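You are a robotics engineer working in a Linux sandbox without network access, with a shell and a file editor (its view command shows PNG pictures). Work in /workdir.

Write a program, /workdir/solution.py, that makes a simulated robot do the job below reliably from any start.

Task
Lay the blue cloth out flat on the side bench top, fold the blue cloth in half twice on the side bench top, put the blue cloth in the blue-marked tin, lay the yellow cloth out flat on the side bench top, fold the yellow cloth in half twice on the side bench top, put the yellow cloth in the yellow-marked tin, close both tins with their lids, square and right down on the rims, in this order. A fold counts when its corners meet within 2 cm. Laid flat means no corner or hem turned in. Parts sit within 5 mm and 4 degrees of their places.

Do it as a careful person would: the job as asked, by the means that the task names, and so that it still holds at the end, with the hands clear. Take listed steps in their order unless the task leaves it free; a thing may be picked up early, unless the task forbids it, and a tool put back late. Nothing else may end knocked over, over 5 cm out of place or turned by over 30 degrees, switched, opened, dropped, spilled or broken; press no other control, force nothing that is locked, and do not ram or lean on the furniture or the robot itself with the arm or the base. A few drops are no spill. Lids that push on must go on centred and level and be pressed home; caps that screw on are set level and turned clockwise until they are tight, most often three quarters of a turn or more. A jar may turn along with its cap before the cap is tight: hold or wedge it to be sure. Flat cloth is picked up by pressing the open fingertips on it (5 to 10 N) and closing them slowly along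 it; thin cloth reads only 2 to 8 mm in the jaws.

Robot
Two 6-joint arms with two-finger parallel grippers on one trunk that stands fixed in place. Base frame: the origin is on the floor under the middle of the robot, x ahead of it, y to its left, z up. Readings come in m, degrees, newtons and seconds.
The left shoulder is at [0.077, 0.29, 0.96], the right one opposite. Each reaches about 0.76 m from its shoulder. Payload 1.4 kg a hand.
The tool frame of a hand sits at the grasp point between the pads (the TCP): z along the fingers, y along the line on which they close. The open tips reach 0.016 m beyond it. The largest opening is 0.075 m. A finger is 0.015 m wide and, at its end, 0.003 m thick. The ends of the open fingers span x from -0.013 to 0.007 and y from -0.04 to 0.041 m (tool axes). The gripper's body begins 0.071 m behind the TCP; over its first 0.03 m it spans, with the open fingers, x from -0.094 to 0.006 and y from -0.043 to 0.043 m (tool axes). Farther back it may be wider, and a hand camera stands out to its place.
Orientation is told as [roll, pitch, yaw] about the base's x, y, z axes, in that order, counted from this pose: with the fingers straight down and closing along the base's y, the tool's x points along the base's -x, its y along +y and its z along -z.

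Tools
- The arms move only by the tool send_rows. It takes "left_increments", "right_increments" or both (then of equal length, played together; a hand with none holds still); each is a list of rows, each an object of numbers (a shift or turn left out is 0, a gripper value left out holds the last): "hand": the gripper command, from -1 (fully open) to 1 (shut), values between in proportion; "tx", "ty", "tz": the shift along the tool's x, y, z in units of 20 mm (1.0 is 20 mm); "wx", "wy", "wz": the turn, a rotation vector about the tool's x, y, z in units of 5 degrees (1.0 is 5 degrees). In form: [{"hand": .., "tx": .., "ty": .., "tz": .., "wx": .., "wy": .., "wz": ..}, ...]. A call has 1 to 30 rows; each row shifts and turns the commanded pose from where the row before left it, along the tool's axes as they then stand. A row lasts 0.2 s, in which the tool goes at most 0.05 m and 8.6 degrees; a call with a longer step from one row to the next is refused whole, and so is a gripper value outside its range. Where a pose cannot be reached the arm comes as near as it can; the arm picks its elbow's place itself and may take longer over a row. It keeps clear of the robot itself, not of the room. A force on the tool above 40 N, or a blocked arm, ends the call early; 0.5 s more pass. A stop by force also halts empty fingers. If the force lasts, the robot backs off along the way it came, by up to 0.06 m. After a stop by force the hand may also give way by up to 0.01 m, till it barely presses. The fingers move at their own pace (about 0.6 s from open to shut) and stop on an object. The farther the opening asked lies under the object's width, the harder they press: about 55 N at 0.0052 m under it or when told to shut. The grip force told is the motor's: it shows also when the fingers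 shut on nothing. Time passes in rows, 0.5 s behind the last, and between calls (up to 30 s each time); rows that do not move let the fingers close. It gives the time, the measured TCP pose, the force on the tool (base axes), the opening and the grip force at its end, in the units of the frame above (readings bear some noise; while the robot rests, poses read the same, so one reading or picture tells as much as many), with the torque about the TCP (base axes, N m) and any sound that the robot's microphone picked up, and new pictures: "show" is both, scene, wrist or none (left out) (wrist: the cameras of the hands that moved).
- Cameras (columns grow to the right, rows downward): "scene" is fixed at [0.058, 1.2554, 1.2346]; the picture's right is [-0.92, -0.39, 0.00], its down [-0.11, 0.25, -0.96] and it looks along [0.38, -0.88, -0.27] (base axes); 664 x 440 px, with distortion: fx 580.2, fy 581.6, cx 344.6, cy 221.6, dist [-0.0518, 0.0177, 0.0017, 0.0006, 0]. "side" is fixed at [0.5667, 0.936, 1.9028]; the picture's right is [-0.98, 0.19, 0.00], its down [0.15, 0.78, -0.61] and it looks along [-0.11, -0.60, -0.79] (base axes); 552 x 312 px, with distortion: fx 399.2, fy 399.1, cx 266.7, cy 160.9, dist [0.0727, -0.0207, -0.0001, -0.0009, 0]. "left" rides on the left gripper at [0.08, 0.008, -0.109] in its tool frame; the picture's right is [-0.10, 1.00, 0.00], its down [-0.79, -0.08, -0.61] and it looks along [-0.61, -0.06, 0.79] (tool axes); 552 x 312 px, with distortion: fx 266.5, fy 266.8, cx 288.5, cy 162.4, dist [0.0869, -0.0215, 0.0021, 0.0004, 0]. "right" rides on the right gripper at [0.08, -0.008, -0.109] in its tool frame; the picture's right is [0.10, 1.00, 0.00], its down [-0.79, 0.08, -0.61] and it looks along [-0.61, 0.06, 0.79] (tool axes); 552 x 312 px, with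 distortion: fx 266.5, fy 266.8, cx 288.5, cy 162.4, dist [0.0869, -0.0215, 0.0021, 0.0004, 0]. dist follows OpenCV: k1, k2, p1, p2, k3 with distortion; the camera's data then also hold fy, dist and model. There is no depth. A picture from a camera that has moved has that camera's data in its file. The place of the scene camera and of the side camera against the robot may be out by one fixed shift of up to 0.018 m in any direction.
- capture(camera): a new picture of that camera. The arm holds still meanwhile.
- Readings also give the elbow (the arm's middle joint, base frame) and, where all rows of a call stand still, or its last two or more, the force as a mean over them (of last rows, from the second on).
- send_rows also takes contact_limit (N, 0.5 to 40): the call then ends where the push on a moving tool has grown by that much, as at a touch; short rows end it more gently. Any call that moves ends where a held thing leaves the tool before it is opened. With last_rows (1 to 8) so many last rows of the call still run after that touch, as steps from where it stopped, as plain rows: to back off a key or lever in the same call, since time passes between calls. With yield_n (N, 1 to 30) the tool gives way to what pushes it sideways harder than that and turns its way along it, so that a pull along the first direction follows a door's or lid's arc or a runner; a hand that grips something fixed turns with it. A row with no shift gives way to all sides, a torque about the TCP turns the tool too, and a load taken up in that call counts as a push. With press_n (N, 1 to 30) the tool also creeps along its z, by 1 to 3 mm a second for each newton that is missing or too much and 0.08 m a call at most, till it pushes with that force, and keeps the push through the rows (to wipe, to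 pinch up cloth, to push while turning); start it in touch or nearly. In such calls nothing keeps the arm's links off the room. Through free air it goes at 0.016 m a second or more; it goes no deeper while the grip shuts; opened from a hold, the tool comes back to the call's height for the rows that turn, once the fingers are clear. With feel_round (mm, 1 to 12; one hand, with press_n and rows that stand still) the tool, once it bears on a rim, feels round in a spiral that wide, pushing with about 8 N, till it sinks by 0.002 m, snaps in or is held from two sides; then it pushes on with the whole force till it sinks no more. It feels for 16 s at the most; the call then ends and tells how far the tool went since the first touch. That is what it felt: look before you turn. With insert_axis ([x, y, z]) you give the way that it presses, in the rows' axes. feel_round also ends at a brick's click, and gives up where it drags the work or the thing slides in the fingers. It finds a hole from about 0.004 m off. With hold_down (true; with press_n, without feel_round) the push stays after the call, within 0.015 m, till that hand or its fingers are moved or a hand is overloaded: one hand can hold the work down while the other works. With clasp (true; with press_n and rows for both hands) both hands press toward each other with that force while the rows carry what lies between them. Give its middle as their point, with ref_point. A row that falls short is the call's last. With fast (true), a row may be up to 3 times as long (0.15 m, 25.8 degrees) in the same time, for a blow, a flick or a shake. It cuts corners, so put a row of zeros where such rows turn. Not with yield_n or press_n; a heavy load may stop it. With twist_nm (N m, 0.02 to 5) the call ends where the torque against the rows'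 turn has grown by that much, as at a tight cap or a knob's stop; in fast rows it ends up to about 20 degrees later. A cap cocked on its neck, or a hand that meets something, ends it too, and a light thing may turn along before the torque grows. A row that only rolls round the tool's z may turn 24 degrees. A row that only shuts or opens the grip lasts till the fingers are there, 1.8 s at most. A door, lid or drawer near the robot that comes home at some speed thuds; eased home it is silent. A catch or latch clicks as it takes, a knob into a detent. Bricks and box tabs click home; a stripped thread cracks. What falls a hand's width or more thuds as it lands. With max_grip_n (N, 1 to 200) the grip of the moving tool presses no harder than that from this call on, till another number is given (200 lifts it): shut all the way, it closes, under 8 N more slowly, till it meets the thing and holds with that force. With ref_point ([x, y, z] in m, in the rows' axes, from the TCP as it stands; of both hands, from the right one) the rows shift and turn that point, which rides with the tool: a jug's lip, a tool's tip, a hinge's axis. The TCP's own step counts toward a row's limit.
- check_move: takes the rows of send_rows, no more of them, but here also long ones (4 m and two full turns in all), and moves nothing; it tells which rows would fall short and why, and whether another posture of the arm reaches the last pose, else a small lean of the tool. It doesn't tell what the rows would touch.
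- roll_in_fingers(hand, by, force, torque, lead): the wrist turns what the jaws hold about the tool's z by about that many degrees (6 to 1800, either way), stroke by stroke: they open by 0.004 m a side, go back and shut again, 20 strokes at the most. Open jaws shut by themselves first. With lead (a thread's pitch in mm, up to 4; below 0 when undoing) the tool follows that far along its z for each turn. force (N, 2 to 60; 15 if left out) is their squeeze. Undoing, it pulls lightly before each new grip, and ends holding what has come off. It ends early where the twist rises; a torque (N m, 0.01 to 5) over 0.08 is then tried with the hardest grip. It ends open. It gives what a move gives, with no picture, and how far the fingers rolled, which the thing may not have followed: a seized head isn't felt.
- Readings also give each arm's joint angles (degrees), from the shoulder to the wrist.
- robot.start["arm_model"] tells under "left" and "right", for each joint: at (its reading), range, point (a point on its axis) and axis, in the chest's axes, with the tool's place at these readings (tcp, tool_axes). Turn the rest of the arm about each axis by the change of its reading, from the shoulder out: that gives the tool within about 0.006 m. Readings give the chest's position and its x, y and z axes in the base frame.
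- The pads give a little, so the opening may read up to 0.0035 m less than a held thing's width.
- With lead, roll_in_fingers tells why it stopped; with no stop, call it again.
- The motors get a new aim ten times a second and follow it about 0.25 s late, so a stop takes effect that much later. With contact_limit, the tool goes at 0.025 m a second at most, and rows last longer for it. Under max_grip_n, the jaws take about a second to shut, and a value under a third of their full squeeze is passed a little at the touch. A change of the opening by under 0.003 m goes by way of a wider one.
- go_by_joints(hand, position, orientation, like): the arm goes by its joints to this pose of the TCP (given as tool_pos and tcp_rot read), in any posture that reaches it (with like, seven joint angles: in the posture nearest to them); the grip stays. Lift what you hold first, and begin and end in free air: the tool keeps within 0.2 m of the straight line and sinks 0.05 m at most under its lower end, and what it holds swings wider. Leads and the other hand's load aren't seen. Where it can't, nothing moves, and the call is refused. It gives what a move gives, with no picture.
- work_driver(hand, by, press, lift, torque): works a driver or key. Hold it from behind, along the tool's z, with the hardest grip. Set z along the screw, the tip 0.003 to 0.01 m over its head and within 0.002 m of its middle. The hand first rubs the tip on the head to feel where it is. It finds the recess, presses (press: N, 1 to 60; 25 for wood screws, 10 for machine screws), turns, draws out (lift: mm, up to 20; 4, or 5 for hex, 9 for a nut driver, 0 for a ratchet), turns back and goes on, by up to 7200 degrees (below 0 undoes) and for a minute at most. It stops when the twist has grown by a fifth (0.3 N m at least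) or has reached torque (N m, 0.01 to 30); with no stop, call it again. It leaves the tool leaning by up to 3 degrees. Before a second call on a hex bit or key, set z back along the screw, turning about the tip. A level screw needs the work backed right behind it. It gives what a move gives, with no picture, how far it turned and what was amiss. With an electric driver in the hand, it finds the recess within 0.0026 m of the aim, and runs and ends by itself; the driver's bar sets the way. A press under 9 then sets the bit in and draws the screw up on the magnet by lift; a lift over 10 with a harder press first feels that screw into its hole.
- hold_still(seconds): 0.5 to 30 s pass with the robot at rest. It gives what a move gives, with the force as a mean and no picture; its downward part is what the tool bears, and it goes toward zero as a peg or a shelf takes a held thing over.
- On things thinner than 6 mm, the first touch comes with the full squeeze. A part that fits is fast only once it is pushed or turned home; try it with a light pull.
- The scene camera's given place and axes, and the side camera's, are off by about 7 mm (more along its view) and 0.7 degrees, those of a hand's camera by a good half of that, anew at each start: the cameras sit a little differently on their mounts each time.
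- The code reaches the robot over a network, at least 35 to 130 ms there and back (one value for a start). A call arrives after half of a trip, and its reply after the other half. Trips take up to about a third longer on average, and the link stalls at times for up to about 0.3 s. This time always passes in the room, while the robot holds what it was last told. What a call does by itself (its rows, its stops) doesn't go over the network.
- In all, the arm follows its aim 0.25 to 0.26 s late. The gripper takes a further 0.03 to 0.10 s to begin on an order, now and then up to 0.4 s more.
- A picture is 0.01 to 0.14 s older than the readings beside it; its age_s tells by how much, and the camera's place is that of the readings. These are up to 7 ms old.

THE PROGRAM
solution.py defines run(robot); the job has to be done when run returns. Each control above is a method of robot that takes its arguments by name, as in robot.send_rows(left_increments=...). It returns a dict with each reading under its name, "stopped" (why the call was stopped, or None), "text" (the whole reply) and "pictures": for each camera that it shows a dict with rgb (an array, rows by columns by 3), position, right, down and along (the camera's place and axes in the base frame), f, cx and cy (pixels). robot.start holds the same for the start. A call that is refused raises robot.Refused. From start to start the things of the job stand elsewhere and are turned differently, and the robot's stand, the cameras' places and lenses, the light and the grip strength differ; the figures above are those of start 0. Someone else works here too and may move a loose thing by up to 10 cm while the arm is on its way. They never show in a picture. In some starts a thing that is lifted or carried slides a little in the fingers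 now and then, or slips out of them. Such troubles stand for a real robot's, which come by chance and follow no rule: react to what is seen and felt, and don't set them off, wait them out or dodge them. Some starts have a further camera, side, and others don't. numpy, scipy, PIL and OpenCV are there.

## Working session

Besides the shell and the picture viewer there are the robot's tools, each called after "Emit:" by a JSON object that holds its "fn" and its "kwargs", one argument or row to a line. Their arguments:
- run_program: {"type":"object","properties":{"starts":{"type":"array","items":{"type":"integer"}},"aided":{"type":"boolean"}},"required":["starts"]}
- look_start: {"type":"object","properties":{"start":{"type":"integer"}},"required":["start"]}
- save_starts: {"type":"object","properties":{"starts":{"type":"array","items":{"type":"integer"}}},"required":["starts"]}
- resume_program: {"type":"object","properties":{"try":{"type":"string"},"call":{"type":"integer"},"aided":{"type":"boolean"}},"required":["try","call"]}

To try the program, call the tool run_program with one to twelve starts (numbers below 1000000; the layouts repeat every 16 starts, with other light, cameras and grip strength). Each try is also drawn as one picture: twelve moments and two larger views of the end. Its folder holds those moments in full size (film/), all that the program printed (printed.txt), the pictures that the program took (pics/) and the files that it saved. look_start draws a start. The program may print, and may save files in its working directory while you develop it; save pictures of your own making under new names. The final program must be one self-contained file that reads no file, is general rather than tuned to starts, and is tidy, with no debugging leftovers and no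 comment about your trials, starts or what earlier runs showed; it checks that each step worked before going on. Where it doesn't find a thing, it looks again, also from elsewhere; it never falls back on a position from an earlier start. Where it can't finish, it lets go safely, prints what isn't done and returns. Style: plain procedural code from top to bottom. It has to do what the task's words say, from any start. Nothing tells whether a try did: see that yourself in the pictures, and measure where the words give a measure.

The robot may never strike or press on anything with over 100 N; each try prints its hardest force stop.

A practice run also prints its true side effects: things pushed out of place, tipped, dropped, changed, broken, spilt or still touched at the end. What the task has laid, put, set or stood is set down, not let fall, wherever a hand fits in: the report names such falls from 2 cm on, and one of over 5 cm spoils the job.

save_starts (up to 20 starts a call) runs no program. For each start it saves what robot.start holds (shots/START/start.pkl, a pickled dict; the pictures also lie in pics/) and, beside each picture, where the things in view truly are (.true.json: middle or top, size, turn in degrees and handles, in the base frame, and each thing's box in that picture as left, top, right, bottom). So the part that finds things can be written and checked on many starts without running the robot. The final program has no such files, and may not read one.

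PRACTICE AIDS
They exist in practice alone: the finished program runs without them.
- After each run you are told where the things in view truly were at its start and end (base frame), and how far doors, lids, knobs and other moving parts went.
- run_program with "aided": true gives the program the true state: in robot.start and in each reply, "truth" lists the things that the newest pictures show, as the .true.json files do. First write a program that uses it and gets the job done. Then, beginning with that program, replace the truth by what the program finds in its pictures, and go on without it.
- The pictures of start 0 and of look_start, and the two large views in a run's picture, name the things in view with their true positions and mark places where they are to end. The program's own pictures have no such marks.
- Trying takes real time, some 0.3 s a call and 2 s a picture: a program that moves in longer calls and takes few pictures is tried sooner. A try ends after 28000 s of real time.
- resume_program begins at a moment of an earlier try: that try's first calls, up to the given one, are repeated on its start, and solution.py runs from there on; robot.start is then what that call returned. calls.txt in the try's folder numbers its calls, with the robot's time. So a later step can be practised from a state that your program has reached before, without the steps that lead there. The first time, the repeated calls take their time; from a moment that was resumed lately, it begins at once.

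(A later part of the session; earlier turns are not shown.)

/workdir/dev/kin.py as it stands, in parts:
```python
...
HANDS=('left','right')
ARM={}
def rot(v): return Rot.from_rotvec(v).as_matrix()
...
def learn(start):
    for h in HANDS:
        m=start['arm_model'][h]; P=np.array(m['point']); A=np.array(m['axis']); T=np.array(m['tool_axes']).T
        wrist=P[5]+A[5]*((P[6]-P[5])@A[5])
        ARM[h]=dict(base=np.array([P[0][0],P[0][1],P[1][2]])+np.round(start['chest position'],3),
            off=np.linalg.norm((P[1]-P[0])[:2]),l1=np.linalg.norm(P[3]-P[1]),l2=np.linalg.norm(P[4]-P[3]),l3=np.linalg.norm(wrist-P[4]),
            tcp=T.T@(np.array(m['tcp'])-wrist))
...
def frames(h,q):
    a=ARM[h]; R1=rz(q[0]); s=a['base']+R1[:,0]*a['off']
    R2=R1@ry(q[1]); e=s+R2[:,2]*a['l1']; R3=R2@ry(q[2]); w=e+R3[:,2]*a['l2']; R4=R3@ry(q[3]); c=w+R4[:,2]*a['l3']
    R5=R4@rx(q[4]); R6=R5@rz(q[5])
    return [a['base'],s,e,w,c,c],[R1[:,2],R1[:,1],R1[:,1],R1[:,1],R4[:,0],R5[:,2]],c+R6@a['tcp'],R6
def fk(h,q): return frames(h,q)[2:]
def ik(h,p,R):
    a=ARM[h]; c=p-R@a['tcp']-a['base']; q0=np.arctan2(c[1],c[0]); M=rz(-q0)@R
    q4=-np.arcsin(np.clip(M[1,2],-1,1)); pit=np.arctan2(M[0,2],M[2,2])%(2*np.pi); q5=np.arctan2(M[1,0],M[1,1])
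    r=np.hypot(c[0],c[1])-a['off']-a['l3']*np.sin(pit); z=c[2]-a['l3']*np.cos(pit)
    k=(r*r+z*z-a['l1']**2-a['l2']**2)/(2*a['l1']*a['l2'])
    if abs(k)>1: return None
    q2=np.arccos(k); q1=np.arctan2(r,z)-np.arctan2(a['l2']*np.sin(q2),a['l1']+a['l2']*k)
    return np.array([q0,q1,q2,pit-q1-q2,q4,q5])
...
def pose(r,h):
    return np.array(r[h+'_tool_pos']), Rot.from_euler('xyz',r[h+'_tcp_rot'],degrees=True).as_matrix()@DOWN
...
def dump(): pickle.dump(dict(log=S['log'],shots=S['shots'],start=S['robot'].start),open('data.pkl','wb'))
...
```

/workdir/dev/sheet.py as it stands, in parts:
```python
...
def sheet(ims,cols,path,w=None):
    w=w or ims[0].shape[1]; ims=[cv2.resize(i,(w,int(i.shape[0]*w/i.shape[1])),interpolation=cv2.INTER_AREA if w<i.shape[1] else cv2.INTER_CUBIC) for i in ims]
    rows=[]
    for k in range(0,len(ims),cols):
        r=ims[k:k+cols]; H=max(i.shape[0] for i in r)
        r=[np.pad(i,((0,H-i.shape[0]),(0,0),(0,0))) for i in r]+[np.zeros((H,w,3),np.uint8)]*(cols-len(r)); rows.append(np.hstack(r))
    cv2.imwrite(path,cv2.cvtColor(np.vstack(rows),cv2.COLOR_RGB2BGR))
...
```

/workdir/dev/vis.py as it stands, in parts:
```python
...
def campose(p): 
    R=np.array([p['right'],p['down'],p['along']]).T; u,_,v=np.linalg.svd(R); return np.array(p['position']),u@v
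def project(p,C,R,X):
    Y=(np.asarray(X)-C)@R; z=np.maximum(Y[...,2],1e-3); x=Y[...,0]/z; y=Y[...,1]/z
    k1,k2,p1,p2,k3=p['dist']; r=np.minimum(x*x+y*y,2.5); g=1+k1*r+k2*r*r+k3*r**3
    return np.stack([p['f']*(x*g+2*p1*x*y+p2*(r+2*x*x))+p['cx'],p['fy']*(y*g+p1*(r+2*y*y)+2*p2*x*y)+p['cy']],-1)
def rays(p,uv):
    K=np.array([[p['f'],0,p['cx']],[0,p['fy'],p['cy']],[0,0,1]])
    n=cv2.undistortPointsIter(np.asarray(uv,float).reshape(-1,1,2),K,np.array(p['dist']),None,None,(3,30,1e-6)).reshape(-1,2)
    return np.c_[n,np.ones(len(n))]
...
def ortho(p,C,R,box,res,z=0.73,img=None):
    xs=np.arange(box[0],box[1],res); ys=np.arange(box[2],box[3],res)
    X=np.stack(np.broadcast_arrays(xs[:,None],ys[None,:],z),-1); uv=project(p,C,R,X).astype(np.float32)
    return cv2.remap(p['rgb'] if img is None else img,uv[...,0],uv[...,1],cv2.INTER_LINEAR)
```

View /workdir/view/a.png

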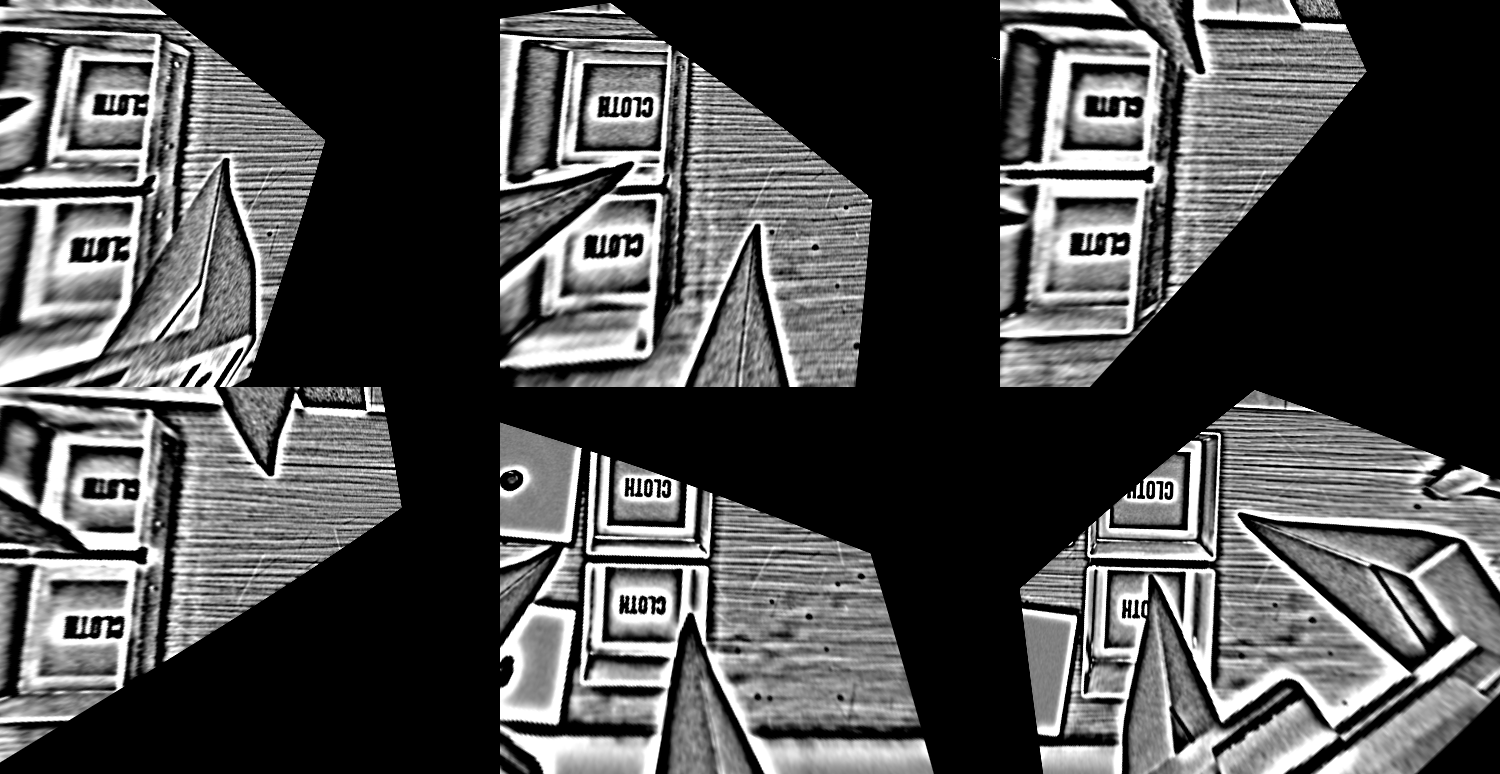

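```bash
cd /workdir; cat > dev/ba.py <<'EOF'
import sys; sys.path.insert(0,'/workdir/dev')
from kin import *; from vis import *; from sheet import *
from scipy.optimize import least_squares
np.set_printoptions(precision=2,suppress=True,linewidth=170)
run=sys.argv[1]
D=pickle.load(open(f'/workdir/runs/{run}/data.pkl','rb')); learn(D['start']); V=[s for s in D['shots'] if s['cam'] in HANDS]
T={t['name']:t for t in D['start']['truth']}; tins=[np.array(T[c+'-marked tin']['top']) for c in('blue','yellow')]; bench=np.array(T['side bench top']['top'])
def masks(rgb):
    f=cv2.GaussianBlur(rgb.astype(np.float32),(0,0),1)+3; r,g,b=f[...,0],f[...,1],f[...,2]
    return np.log(b/r)>0.55,np.log(g/b)>0.9,(np.log(r/b)>0.25)&(np.log(g/b)<0.7)&(np.log(r/g)>0.1)
MT={}
for h in HANDS:
    a=[(pose(s['r'],h),campose(s)) for s in V if s['cam']==h]
    MT[h]=(np.median([R.T@(C-p) for (p,R),(C,Q) in a],0),Rot.from_matrix([R.T@Q for (p,R),(C,Q) in a]).mean().as_matrix()); print(h,MT[h][0].round(5).tolist(),MT[h][1].round(4).tolist())
for s in V:
    h=s['cam']; C,Q=campose(s); R=Q@MT[h][1].T; s['q']=ik(h,C-R@MT[h][0],R); s['pose']=(C,Q); s['txt']=[]
    ms=masks(s['rgb']); s['ms']=ms
    g=np.log(s['rgb'].astype(np.float32).mean(2)+5); s['hp']=cv2.GaussianBlur(g,(0,0),0.7)
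    for k in (0,1):
        box=(tins[k][0]-.14,tins[k][0]+.14,tins[k][1]-.14,tins[k][1]+.14)
        o=ortho(s,C,Q,box,0.0015).astype(np.float32).max(2); m=ortho(s,C,Q,box,0.0015,img=ms[k].astype(np.uint8))
        K=np.ones((9,9),np.uint8); cl=cv2.morphologyEx(o,cv2.MORPH_CLOSE,K); m=cv2.erode(cv2.morphologyEx(m,cv2.MORPH_CLOSE,np.ones((21,21),np.uint8)),np.ones((5,5),np.uint8))
        t=cv2.morphologyEx(((o<0.65*cl)&(m>0)).astype(np.uint8),cv2.MORPH_CLOSE,K)
        n,l,st,ce=cv2.connectedComponentsWithStats(t)
        for i in range(1,n):
            if 42<st[i,2]<62 and 15<st[i,3]<32: s['txt'].append((k,rays(s,project(s,C,Q,[box[0]+ce[i,1]*.0015,box[2]+ce[i,0]*.0015,.73]))[0]))
print('text obs',sum(len(s['txt']) for s in V))
def model(s,x):
    h=s['cam']; p,R=fk(h,s['q']+x[:6]); return p+R@(MT[h][0]+x[6:9]),R@rot(x[9:12])@MT[h][1]
for h in HANDS:
    W=[s for s in V if s['cam']==h]
    def f(x):
        out=[]
        for s in W:
            C,Q=model(s,x)
            for k,d in s['txt']: Y=(tins[k]-C)@Q; out+=list((Y[:2]/Y[2]-d[:2])*266)
        return np.r_[out,x/np.r_[[.05]*6,[.005]*3,[.01]*3]]
    o=least_squares(f,np.zeros(12),loss='soft_l1'); print(h,np.degrees(o.x[:6]),o.x[6:9]*1e3,np.degrees(o.x[9:]),'med px',np.median(np.abs(o.fun)))
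    for s in W: s['pose']=model(s,o.x)
res=0.0015; box=(bench[0]-.25,bench[0]+.25,bench[1]-.5,bench[1]+.5); H=10
def track(srch):
    O=[];M=[]
    for s in V:
        C,Q=s['pose']; o=ortho(s,C,Q,box,res,img=s['hp']); O.append(o-cv2.GaussianBlur(o,(0,0),3))
        ok_=s['ms'][2].astype(np.uint8); w=cv2.morphologyEx(ortho(s,C,Q,box,res,img=ok_),cv2.MORPH_CLOSE,np.ones((7,7),np.uint8)); w[:,:int((tins[0][1]+.12-box[2])/res)]=0
        lab=cv2.morphologyEx(ortho(s,C,Q,box,res,img=(s['ms'][0]|s['ms'][1]).astype(np.uint8)),cv2.MORPH_CLOSE,np.ones((21,21),np.uint8)); lab[:,int((tins[0][1]+.12-box[2])/res):]=0
        M.append(cv2.erode(w,np.ones((2*H+9,)*2,np.uint8))|cv2.erode(lab,np.ones((2*H+3,)*2,np.uint8)))
    M=np.array(M); mean=(np.array(O)*M).sum(0)/np.maximum(M.sum(0),4).astype(np.float32)
    cv2.imwrite('/workdir/view/a.png',np.clip(128+mean*2000,0,255).astype(np.uint8))
    pts=cv2.goodFeaturesToTrack(np.clip(mean,-.08,.08),300,0.001,16,mask=(M.sum(0)>=4).astype(np.uint8),blockSize=7)[:,0].astype(int)
    obs=[];marks=[]
    for c,r in pts:
        if min(c,r)<H+srch+1 or r>=mean.shape[0]-H-srch-1 or c>=mean.shape[1]-H-srch-1: continue
        I=np.nonzero(M[:,r,c])[0]; X=np.array([box[0]+r*res,box[2]+c*res,.73])
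        w=np.array([1/np.linalg.norm(V[i]['pose'][0]-X)**4 for i in I]); ref=np.average([O[i][r-H:r+H+1,c-H:c+H+1] for i in I],0,w).astype(np.float32)
        for i in I:
            m=cv2.matchTemplate(O[i][r-H-srch:r+H+srch+1,c-H-srch:c+H+srch+1],ref,cv2.TM_CCOEFF_NORMED); _,v,_,(b,a)=cv2.minMaxLoc(m)
            if v<.6 or min(a,b)==0 or max(a,b)==2*srch: continue
            n=m[a-1:a+2,b-1:b+2].astype(float); g=np.array([n[2,1]-n[0,1],n[1,2]-n[1,0]])/2; xy=(n[2,2]+n[0,0]-n[0,2]-n[2,0])/4
            A=-np.array([[n[2,1]+n[0,1]-2*v,xy],[xy,n[1,2]+n[1,0]-2*v]])
            if np.linalg.eigvalsh(A)[0]<1e-3: continue
            d=np.linalg.solve(A,g)+[a-srch,b-srch]; C,Q=V[i]['pose']
            obs.append((i,len(marks),rays(V[i],project(V[i],C,Q,X+np.r_[d*res,0]))[0],A/np.linalg.eigvalsh(A)[1]*0.3/max(.2,np.linalg.norm(C-X))))
        marks.append(X+[0,0,.003*(X[1]<tins[0][1]+.1)])
    return [np.array(a) for a in zip(*obs)],np.array(marks)
from scipy.sparse import lil_matrix
for it,srch in enumerate((5,3,3)):
    (I,J,Dr,L),marks=track(srch); n=len(V); C0=np.array([s['pose'][0] for s in V]); Q0=np.array([s['pose'][1] for s in V])
    def f(x):
        e=x[:6*n].reshape(n,6); C=C0+e[:,:3]; Q=Rot.from_rotvec(e[:,3:]).as_matrix()@Q0; dm=x[6*n:].reshape(-1,2)
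        w=np.einsum('nij,nj->ni',Q[I],Dr); X=C[I]+w*((marks[J,2]-C[I,2])/w[:,2])[:,None]
        return np.r_[np.einsum('nij,nj->ni',L,X[:,:2]-marks[J,:2]-dm[J]).ravel()/0.0003,(e/np.r_[[.005]*3,[.02]*3]).ravel(),dm.ravel()/0.003]
    Sp=lil_matrix((2*len(I)+6*n+2*len(marks),6*n+2*len(marks)))
    for k in range(len(I)): Sp[2*k:2*k+2,6*I[k]:6*I[k]+6]=1; Sp[2*k:2*k+2,6*n+2*J[k]:6*n+2*J[k]+2]=1
    for k in range(Sp.shape[1]): Sp[2*len(I)+k,k]=1
    o=least_squares(f,np.zeros(Sp.shape[1]),jac_sparsity=Sp,loss='soft_l1',x_scale='jac',max_nfev=25); e=o.x[:6*n].reshape(n,6)
    print(len(I),len(marks),'med mm',np.median(np.abs(f(o.x*0)[:2*len(I)]))*.3,np.median(np.abs(o.fun[:2*len(I)]))*.3,e[:,:3].std(0)*1e3,np.degrees(e[:,3:].std(0)))
    for s,a in zip(V,e): s['pose']=(s['pose'][0]+a[:3],rot(a[3:])@s['pose'][1])
pickle.dump(dict(V=[{k:s[k] for k in('cam','q','pose','cmd','txt')} for s in V],obs=(I,J,Dr,L),marks=marks,MT=MT,ARM=ARM,tins=tins),open(f'/workdir/runs/{run}/ba.pkl','wb'))
EOF
(OMP_NUM_THREADS=1 python3 dev/ba.py 003_start2 > /tmp/a.txt &  OMP_NUM_THREADS=1 python3 dev/ba.py 003_start7; wait; cat /tmp/a.txt)
```

```text
left [0.08048, 0.00772, -0.10946] [[-0.0976, -0.7871, -0.6091], [0.9952, -0.0773, -0.0595], [-0.0003, -0.612, 0.7909]]
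right [0.07998, -0.00789, -0.10948] [[0.0975, -0.7869, -0.6093], [0.9952, 0.0769, 0.0599], [-0.0003, -0.6123, 0.7906]]
text obs 114
left [ 1.98 -0.14  1.58  2.22  0.88  0.17] [-1.59  1.93  6.98] [ 0.39 -0.21 -0.05] med px 1.054914070671531
right [-0.84 -0.42 -0.04  0.36 -2.23 -3.01] [ 5.36 -0.34 -7.33] [-0.06 -0.85 -0.08] med px 0.7545440162227222
1469 129 med mm 0.3699146402361498 0.09535574798152001 [3.51 3.01 3.  ] [0.52 0.54 0.43]
2188 156 med mm 0.11228136859229067 0.05027126208403079 [2.47 2.56 2.24] [0.4  0.42 0.31]
2666 169 med mm 0.07754359682859963 0.0387386197705282 [1.97 2.93 1.77] [0.48 0.29 0.32]
left [0.08054, 0.00812, -0.10951] [[-0.0974, -0.7875, -0.6086], [0.9952, -0.0773, -0.0592], [-0.0004, -0.6115, 0.7913]]
right [0.07989, -0.00798, -0.10952] [[0.0976, -0.7871, -0.609], [0.9952, 0.0767, 0.0604], [-0.0009, -0.612, 0.7908]]
text obs 123
left [-0.15 -0.15  0.47 -0.62 -1.21  2.79] [ 6.41 -0.01  0.49] [-0.11 -0.69  0.09] med px 0.8425027652811239
right [-0.32 -0.32 -0.31  1.23 -0.89 -3.1 ] [-0.1  -2.29 -0.74] [-0.05  0.02 -0.02] med px 0.9715218500555722
2042 165 med mm 0.2718088815778518 0.05170909358766316 [3.56 2.2  2.99] [0.55 0.38 0.37]
3103 164 med mm 0.05689867829776561 0.024475132699911386 [0.97 1.76 1.27] [0.3  0.16 0.17]
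3330 175 med mm 0.03187383356852453 0.023493992165156963 [0.43 0.73 0.65] [0.13 0.06 0.1 ]
```

View /workdir/view/a.png

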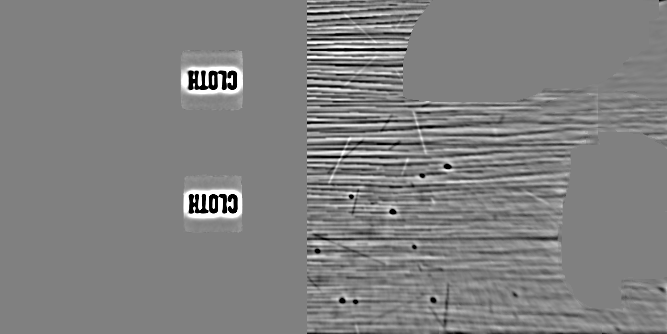

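```bash
cd /workdir; cat > dev/fit.py <<'EOF'
import sys; sys.path.insert(0,'/workdir/dev')
from kin import *
from scipy.optimize import least_squares
np.set_printoptions(precision=2,suppress=True,linewidth=190)
run=sys.argv[1]
B=pickle.load(open(f'/workdir/runs/{run}/ba.pkl','rb')); ARM.update(B['ARM']); V=B['V']; I,J,Dr,L=B['obs']; marks=B['marks']; MT=B['MT']
def torque(h,q):
    P,A,p,R=frames(h,q)
    ms=[(1.47,(P[1]+P[2])/2,1),(.98,(P[2]+P[3])/2,2),(.47,P[4],3),(.4,P[4]+R[:,2]*.035,4),(.6,P[4]+R[:,2]*.085+R[:,0]*.015,5)]
    return np.array([sum(np.cross(c-P[j],[0,0,-9.81*m])@A[j] for m,c,k in ms if k>=j) for j in range(6)])
Q=np.array([s['q'] for s in V]); TQ=np.array([torque(s['cam'],s['q']) for s in V]); E=np.array([ik(s['cam'],*s['cmd'][s['cam']])-s['q'] for s in V])
DQ=np.r_[Q[:1]*0,np.diff(Q,axis=0)]; HI_=np.array([HANDS.index(s['cam']) for s in V])
d=np.radians(1)
terms={'off':(6,2*d),'cp':(3,.004),'cr':(3,.5*d),'comp':(6,.5*d),'gsign':(6,.5*d),'dir':(6,.5*d),'scale':(6,.01),'sin':(12,.5*d),'sin2':(12,.5*d),'len':(4,.002),'base':(3,.002),'tilt':(18,.3*d),'intr':(4,.01)}
def Rv(ax,a): return Rot.from_rotvec(np.outer(a,np.eye(3)[ax])).as_matrix()
def poses(P):
    g=lambda k: P[k][HI_] if k in P else np.zeros((len(V),terms[k][0]))
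    q=Q+g('off')+g('comp')*TQ+g('gsign')*np.tanh(TQ/.1)+g('dir')*np.tanh(DQ/.03)+g('scale')*Q+g('sin')[:,:6]*np.sin(Q)+g('sin')[:,6:]*np.cos(Q)+g('sin2')[:,:6]*np.sin(2*Q)+g('sin2')[:,6:]*np.cos(2*Q)
    a=ARM['left']; ln=g('len')+[a['off'],a['l1'],a['l2'],a['l3']]; p=np.array([ARM[h]['base'] for h in HANDS])[HI_]+g('base'); R=np.eye(3); t=g('tilt')
    for j,(ax,dirn) in enumerate(zip((2,1,1,1,0,2),(0,2,2,2,None,None))):
        R=R@Rot.from_rotvec(t[:,3*j:3*j+3]).as_matrix()@Rv(ax,q[:,j])
        if dirn is not None: p=p+R[:,:,dirn]*ln[:,j:j+1]
    tcp=p+R@a['tcp']
    return tcp+np.einsum('nij,nj->ni',R,np.array([MT[h][0] for h in HANDS])[HI_]+g('cp')),R@Rot.from_rotvec(g('cr')).as_matrix()@np.array([MT[h][1] for h in HANDS])[HI_],g('intr'),tcp
W=L@L
def resid(P):
    C,Qc,K,_=poses(P); k=K[I]; D=Dr.copy(); D[:,:2]=D[:,:2]*(1+k[:,:1]+k[:,3:]*(D[:,:2]**2).sum(1,keepdims=True))+k[:,1:3]
    w=np.einsum('nij,nj->ni',Qc[I],D); X=(C[I]+w*((marks[J,2]-C[I,2])/w[:,2])[:,None])[:,:2]
    A=np.zeros((len(marks),2,2))+np.eye(2)*1e-9; b=np.zeros((len(marks),2)); np.add.at(A,J,W); np.add.at(b,J,np.einsum('nij,nj->ni',W,X))
    M=np.linalg.solve(A,b[...,None])[...,0]
    return np.einsum('nij,nj->ni',L,X-M[J]).ravel()
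for names in [a.split('+') for a in sys.argv[2:]]:
    names=['off','cp','cr']+[n for n in names if n]
    def un(x):
        P={};i=0
        for n in names: k,s=terms[n]; P[n]=x[i:i+2*k].reshape(2,k)*s; i+=2*k
        return P
    o=least_squares(lambda x:np.r_[resid(un(x))/.001,x*.5],np.zeros(sum(2*terms[n][0] for n in names)),loss='soft_l1',f_scale=.5,max_nfev=12)
    P=un(o.x); r=np.abs(resid(P)[::2])*1e3; C,Qc,_,_=poses(P)
    e=[[C[i]+(Qc[i]@dd)*(.733-C[i,2])/(Qc[i]@dd)[2]-B['tins'][k] for i,s in enumerate(V) for k,dd in s['txt'] if k==kk] for kk in (0,1)]
    print(run,names[3:],'med %.3f p90 %.3f'%(np.median(r),np.percentile(r,90)),[np.median(a,0)[:2]*1e3 for a in e])
    if len(sys.argv)<5:
        for n in names: print('   ',n,*(P[n]*(1e3 if n in('cp','len','base','intr') else 1/d)))
EOF
export OMP_NUM_THREADS=1; (python3 dev/fit.py 003_start2 + comp gsign dir scale sin sin2 len+base tilt intr comp+gsign+dir comp+gsign+dir+scale+sin+sin2+len+base+tilt+intr > /tmp/a.txt &  python3 dev/fit.py 003_start7 + comp gsign dir scale sin sin2 len+base tilt intr comp+gsign+dir comp+gsign+dir+scale+sin+sin2+len+base+tilt+intr; wait; cat /tmp/a.txt)
```

```text
003_start7 [] med 0.475 p90 1.355 [array([-7.45,  6.46]), array([-8.37, 10.4 ])]
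003_start7 ['comp'] med 0.419 p90 1.164 [array([-10.52,   6.36]), array([-12.77,   9.92])]
003_start7 ['gsign'] med 0.431 p90 1.184 [array([-6.5 ,  7.54]), array([-7.54, 12.22])]
003_start7 ['dir'] med 0.390 p90 1.072 [array([-5.7 ,  6.21]), array([-6.73, 11.05])]
003_start7 ['scale'] med 0.393 p90 1.180 [array([-10.88,   5.52]), array([-14.67,   8.7 ])]
003_start7 ['sin'] med 0.356 p90 1.112 [array([-9.73,  5.7 ]), array([-13.  ,   9.04])]
003_start7 ['sin2'] med 0.366 p90 1.096 [array([-8.22,  5.98]), array([-10.77,   9.28])]
003_start7 ['len', 'base'] med 0.378 p90 1.048 [array([-50.29,  43.71]), array([-79.64,  49.54])]
003_start7 ['tilt'] med 0.379 p90 1.155 [array([-3.56,  5.82]), array([-3.46, 10.8 ])]
003_start7 ['intr'] med 0.464 p90 1.337 [array([-7.68,  6.5 ]), array([-9.58, 10.1 ])]
003_start7 ['comp', 'gsign', 'dir'] med 0.237 p90 0.821 [array([-8.56,  6.03]), array([-11.05,  10.31])]
003_start7 ['comp', 'gsign', 'dir', 'scale', 'sin', 'sin2', 'len', 'base', 'tilt', 'intr'] med 0.154 p90 0.629 [array([-7.14,  6.37]), array([-8.13, 11.53])]
003_start2 [] med 0.488 p90 1.313 [array([-9.59, -2.61]), array([-9.41, -5.25])]
003_start2 ['comp'] med 0.453 p90 1.236 [array([-11.37,  -3.78]), array([-11.86,  -6.86])]
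003_start2 ['gsign'] med 0.428 p90 1.198 [array([-8.4 , -1.55]), array([-8.53, -3.34])]
003_start2 ['dir'] med 0.323 p90 0.877 [array([-7.79, -2.48]), array([-7.73, -3.72])]
003_start2 ['scale'] med 0.425 p90 1.120 [array([-8.96, -4.78]), array([-10.75,  -8.14])]
003_start2 ['sin'] med 0.357 p90 0.989 [array([-6.89, -3.67]), array([-8.15, -6.68])]
003_start2 ['sin2'] med 0.354 p90 1.003 [array([-6.62, -3.05]), array([-8.31, -5.9 ])]
003_start2 ['len', 'base'] med 0.415 p90 1.106 [array([-28.66,  13.43]), array([-41.96,  11.79])]
003_start2 ['tilt'] med 0.411 p90 1.146 [array([-7.84, -5.98]), array([-8.07, -8.73])]
003_start2 ['intr'] med 0.472 p90 1.270 [array([-9.31, -1.23]), array([-10.7,  -4.5])]
003_start2 ['comp', 'gsign', 'dir'] med 0.280 p90 0.697 [array([-7.9 , -3.24]), array([-9.14, -4.52])]
003_start2 ['comp', 'gsign', 'dir', 'scale', 'sin', 'sin2', 'len', 'base', 'tilt', 'intr'] med 0.226 p90 0.635 [array([-7.04, -1.4 ]), array([-8.68, -2.51])]
```

```bash
cd /workdir; export OMP_NUM_THREADS=1; (python3 dev/fit.py 003_start2 comp+gsign+dir comp+gsign+dir+scale+tilt > /tmp/a.txt &  python3 dev/fit.py 003_start7 comp+gsign+dir comp+gsign+dir+scale+tilt; wait; cat /tmp/a.txt)
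```

```text
003_start7 ['comp', 'gsign', 'dir'] med 0.237 p90 0.821 [array([-8.56,  6.03]), array([-11.05,  10.31])]
    off [ 1.49  0.23 -0.7   4.11  0.44 -0.65] [ 0.63 -0.95  1.41 -0.37 -2.16 -2.81]
    cp [-2.15 -0.96  5.28] [  1.85   0.08 -10.02]
    cr [ 0.09 -0.21 -0.01] [-0.04 -0.51 -0.11]
    comp [-0.    0.04  0.2   0.32 -0.    0.01] [-0.    0.1  -0.04  0.13 -0.71  0.01]
    gsign [ 0.    0.01 -0.04 -0.02  0.28  0.01] [ 0.   -0.05  0.07  0.11  0.11 -0.02]
    dir [-0.14 -0.13 -0.05 -0.01 -0.05 -0.06] [-0.11 -0.1  -0.03 -0.04 -0.11 -0.12]
003_start7 ['comp', 'gsign', 'dir', 'scale', 'tilt'] med 0.189 p90 0.679 [array([-6.39,  5.79]), array([-7.52, 10.34])]
    off [ 1.59  0.79  0.06  3.14  0.54 -0.69] [ 0.67 -0.85  1.12 -0.24 -1.97 -2.77]
    cp [-2.05 -0.85  3.28] [ 1.27 -0.16 -8.03]
    cr [ 0.14 -0.17 -0.02] [-0.06 -0.39 -0.17]
    comp [-0.   -0.03  0.15  0.34 -0.05  0.01] [-0.    0.09 -0.02  0.21  0.06 -0.01]
    gsign [-0.    0.05  0.    0.18  0.27  0.14] [-0.   -0.05  0.07  0.11  0.06 -0.14]
    dir [-0.16 -0.12 -0.03  0.   -0.08 -0.12] [-0.13 -0.08 -0.02 -0.04 -0.1  -0.08]
    scale [ 0.09  0.21 -0.16  0.11  0.35  0.08] [ 0.05  0.03  0.02  0.02  0.12 -0.09]
    tilt [ 0.09 -0.12  0.04 -0.01  0.02  0.03 -0.    0.    0.17  0.07  0.07 -0.02  0.01  0.02  0.06  0.01 -0.01 -0.02] [-0.32 -0.54  0.01  0.11 -0.02  0.02  0.    0.03  0.08 -0.03 -0.01  0.02 -0.04 -0.02  0.09 -0.04 -0.1  -0.06]
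003_start2 ['comp', 'gsign', 'dir'] med 0.280 p90 0.697 [array([-7.9 , -3.24]), array([-9.14, -4.52])]
    off [-1.37 -0.24  0.01 -0.36 -1.94  2.34] [-0.67 -0.15  0.07  1.12 -0.74 -2.76]
    cp [ 2.49 -0.54 -0.71] [-1.63 -1.35 -0.75]
    cr [-0.07 -0.06  0.17] [ 0.   -0.02 -0.12]
    comp [ 0.    0.01  0.08  0.1  -0.    0.  ] [ 0.    0.05  0.06  0.04 -0.02 -0.  ]
    gsign [-0.   -0.02  0.   -0.02  0.06  0.01] [-0.   -0.01  0.    0.14  0.02 -0.02]
    dir [-0.18 -0.06 -0.02 -0.04 -0.14 -0.18] [-0.15 -0.09 -0.03 -0.05 -0.12 -0.16]
003_start2 ['comp', 'gsign', 'dir', 'scale', 'tilt'] med 0.263 p90 0.757 [array([-7.04, -2.62]), array([-8.31, -3.99])]
    off [-1.16 -0.28  0.08 -0.16 -1.75  2.27] [-0.57  0.07  0.03  0.81 -0.66 -2.71]
    cp [ 2.17 -0.46 -0.45] [-1.62 -1.03 -0.8 ]
    cr [-0.04 -0.    0.16] [ 0.03 -0.08 -0.13]
    comp [-0.    0.02  0.06  0.05 -0.    0.  ] [ 0.    0.04  0.06  0.06 -0.01 -0.  ]
    gsign [-0.   -0.02  0.01 -0.01  0.07  0.02] [ 0.    0.    0.    0.15  0.01 -0.02]
    dir [-0.21 -0.05 -0.03 -0.03 -0.16 -0.17] [-0.16 -0.1  -0.03 -0.05 -0.11 -0.18]
    scale [ 0.07  0.01  0.02 -0.09 -0.   -0.01] [-0.13 -0.01 -0.02  0.07  0.04 -0.01]
    tilt [ 0.   -0.04 -0.03  0.04 -0.01 -0.02  0.03  0.    0.   -0.   -0.    0.04 -0.04 -0.01  0.01 -0.04 -0.01  0.05] [-0.02 -0.02 -0.01  0.02  0.   -0.01  0.02  0.   -0.01 -0.02  0.02  0.01 -0.01  0.02 -0.   -0.01  0.01 -0.06]
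```

```bash
cd /workdir; sed -i "s|return np.einsum('nij,nj->ni',L,X-M\[J\]).ravel()|return (np.einsum('nij,nj->ni',L,X-M[J])*(H0/(C[:,2]-.73))[I,None]).ravel()|; s|^W=L@L|W=L@L; H0=np.array([s['pose'][0][2]-.73 for s in V])|; s|'base':(3,.002)|'base':(3,.01)|; s|'cp':(3,.003)|'cp':(3,.005)|" dev/fit.py; export OMP_NUM_THREADS=1; (python3 dev/fit.py 003_start2 comp+gsign+dir comp+gsign+dir+base > /tmp/a.txt &  python3 dev/fit.py 003_start7 comp+gsign+dir comp+gsign+dir+base; wait; cat /tmp/a.txt)
```

```text
003_start7 ['comp', 'gsign', 'dir'] med 0.242 p90 0.848 [array([-8.49,  6.02]), array([-10.89,  10.18])]
    off [ 1.51  0.29 -0.71  4.18  0.45 -0.65] [ 0.63 -0.89  1.42 -0.37 -2.16 -2.81]
    cp [-2.03 -1.09  5.31] [  1.87   0.07 -10.25]
    cr [ 0.06 -0.24 -0.01] [-0.04 -0.5  -0.11]
    comp [-0.    0.04  0.19  0.36 -0.06  0.02] [-0.    0.1  -0.05  0.12 -0.75  0.01]
    gsign [ 0.    0.02 -0.04 -0.05  0.29  0.04] [ 0.   -0.05  0.07  0.11  0.11 -0.01]
    dir [-0.13 -0.13 -0.04 -0.01 -0.05 -0.05] [-0.11 -0.1  -0.03 -0.04 -0.11 -0.12]
003_start7 ['comp', 'gsign', 'dir', 'base'] med 0.239 p90 0.825 [array([-9.26,  4.29]), array([-11.01,   7.9 ])]
    off [ 1.2   0.15 -0.65  3.93  0.46 -0.69] [ 0.57 -1.01  1.47 -0.32 -2.22 -2.73]
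    cp [-2.43 -0.79  4.31] [ 1.76 -0.01 -9.6 ]
    cr [ 0.13 -0.13 -0.02] [-0.02 -0.45 -0.17]
    comp [-0.    0.03  0.18  0.23 -0.26 -0.  ] [-0.    0.1  -0.07  0.23 -0.4  -0.01]
    gsign [ 0.    0.01 -0.04  0.2   0.25 -0.01] [-0.   -0.06  0.09  0.1   0.07 -0.07]
    dir [-0.15 -0.12 -0.04 -0.01 -0.06 -0.1 ] [-0.11 -0.1  -0.03 -0.04 -0.11 -0.12]
    base [ 0.94  1.89 -1.97] [-0.94 -1.89  0.09]
003_start2 ['comp', 'gsign', 'dir'] med 0.284 p90 0.701 [array([-7.8, -3.3]), array([-8.99, -4.62])]
    off [-1.36 -0.23  0.   -0.34 -1.93  2.35] [-0.68 -0.14  0.07  1.14 -0.73 -2.75]
    cp [ 2.54 -0.56 -0.8 ] [-1.65 -1.38 -0.86]
    cr [-0.07 -0.05  0.17] [ 0.   -0.01 -0.12]
    comp [-0.    0.01  0.08  0.1  -0.    0.  ] [-0.    0.05  0.05  0.04 -0.03 -0.  ]
    gsign [-0.   -0.01  0.   -0.02  0.06  0.01] [ 0.   -0.01  0.    0.14  0.02 -0.02]
    dir [-0.18 -0.06 -0.02 -0.04 -0.14 -0.18] [-0.15 -0.09 -0.04 -0.05 -0.12 -0.16]
003_start2 ['comp', 'gsign', 'dir', 'base'] med 0.233 p90 0.640 [array([-6.26, -0.37]), array([-7.98, -0.41])]
    off [-0.7  -0.17 -0.15 -0.32 -1.9   2.48] [-0.43 -0.45  0.29  1.02 -0.7  -2.85]
    cp [ 3.21 -0.65 -1.14] [-1.96 -1.81 -0.73]
    cr [-0.12 -0.2   0.18] [-0.06  0.01 -0.11]
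    comp [-0.    0.03  0.11  0.14  0.01  0.  ] [-0.    0.06  0.08  0.02 -0.04 -0.  ]
    gsign [ 0.   -0.01 -0.01 -0.02  0.07  0.02] [-0.   -0.03  0.02  0.15  0.04 -0.05]
    dir [-0.16 -0.06 -0.03 -0.04 -0.12 -0.15] [-0.14 -0.08 -0.03 -0.05 -0.13 -0.17]
    base [-2.79 -2.64  0.42] [2.79 2.64 0.5 ]
```

```bash
cd /workdir; python3 - <<'EOF'
import sys; sys.path.insert(0,'/workdir/dev')
from kin import *; from vis import *; from sheet import *
import warnings; warnings.simplefilter('ignore')
D=pickle.load(open('runs/003_start2/data.pkl','rb')); B=pickle.load(open('runs/003_start2/ba.pkl','rb')); ims=[]
t=B['tins'][0]
for z,c in ((.733,t),(.77,t),(.74,[.396,-.425])):
    box=(c[0]-.11,c[0]+.11-1e-6,c[1]-.11,c[1]+.11-1e-6); st=[]
    for s,v in list(zip(D['shots'],B['V']))[45:]:
        o=ortho(s,*v['pose'],box,0.0005,z).astype(np.float32); o[o.sum(2)==0]=np.nan; st.append(o)
    m=np.nanmedian(st,0).astype(np.uint8); 
    for k in range(0,440,20): m[k,218:222]=255; m[218:222,k]=255
    ims.append(m)
for i in (50,57,66):
    s=D['shots'][i]; uv=project(s,*B['V'][i]['pose'],[.396,-.37,.75]).astype(int); u,v=np.clip(uv,[100,100],[452,212])
    ims.append(cv2.resize(s['rgb'][v-100:v+100,u-100:u+100],(440,440),interpolation=cv2.INTER_CUBIC))
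sheet(ims,3,'view/a.png')
EOF
```

```text
(no output)
```

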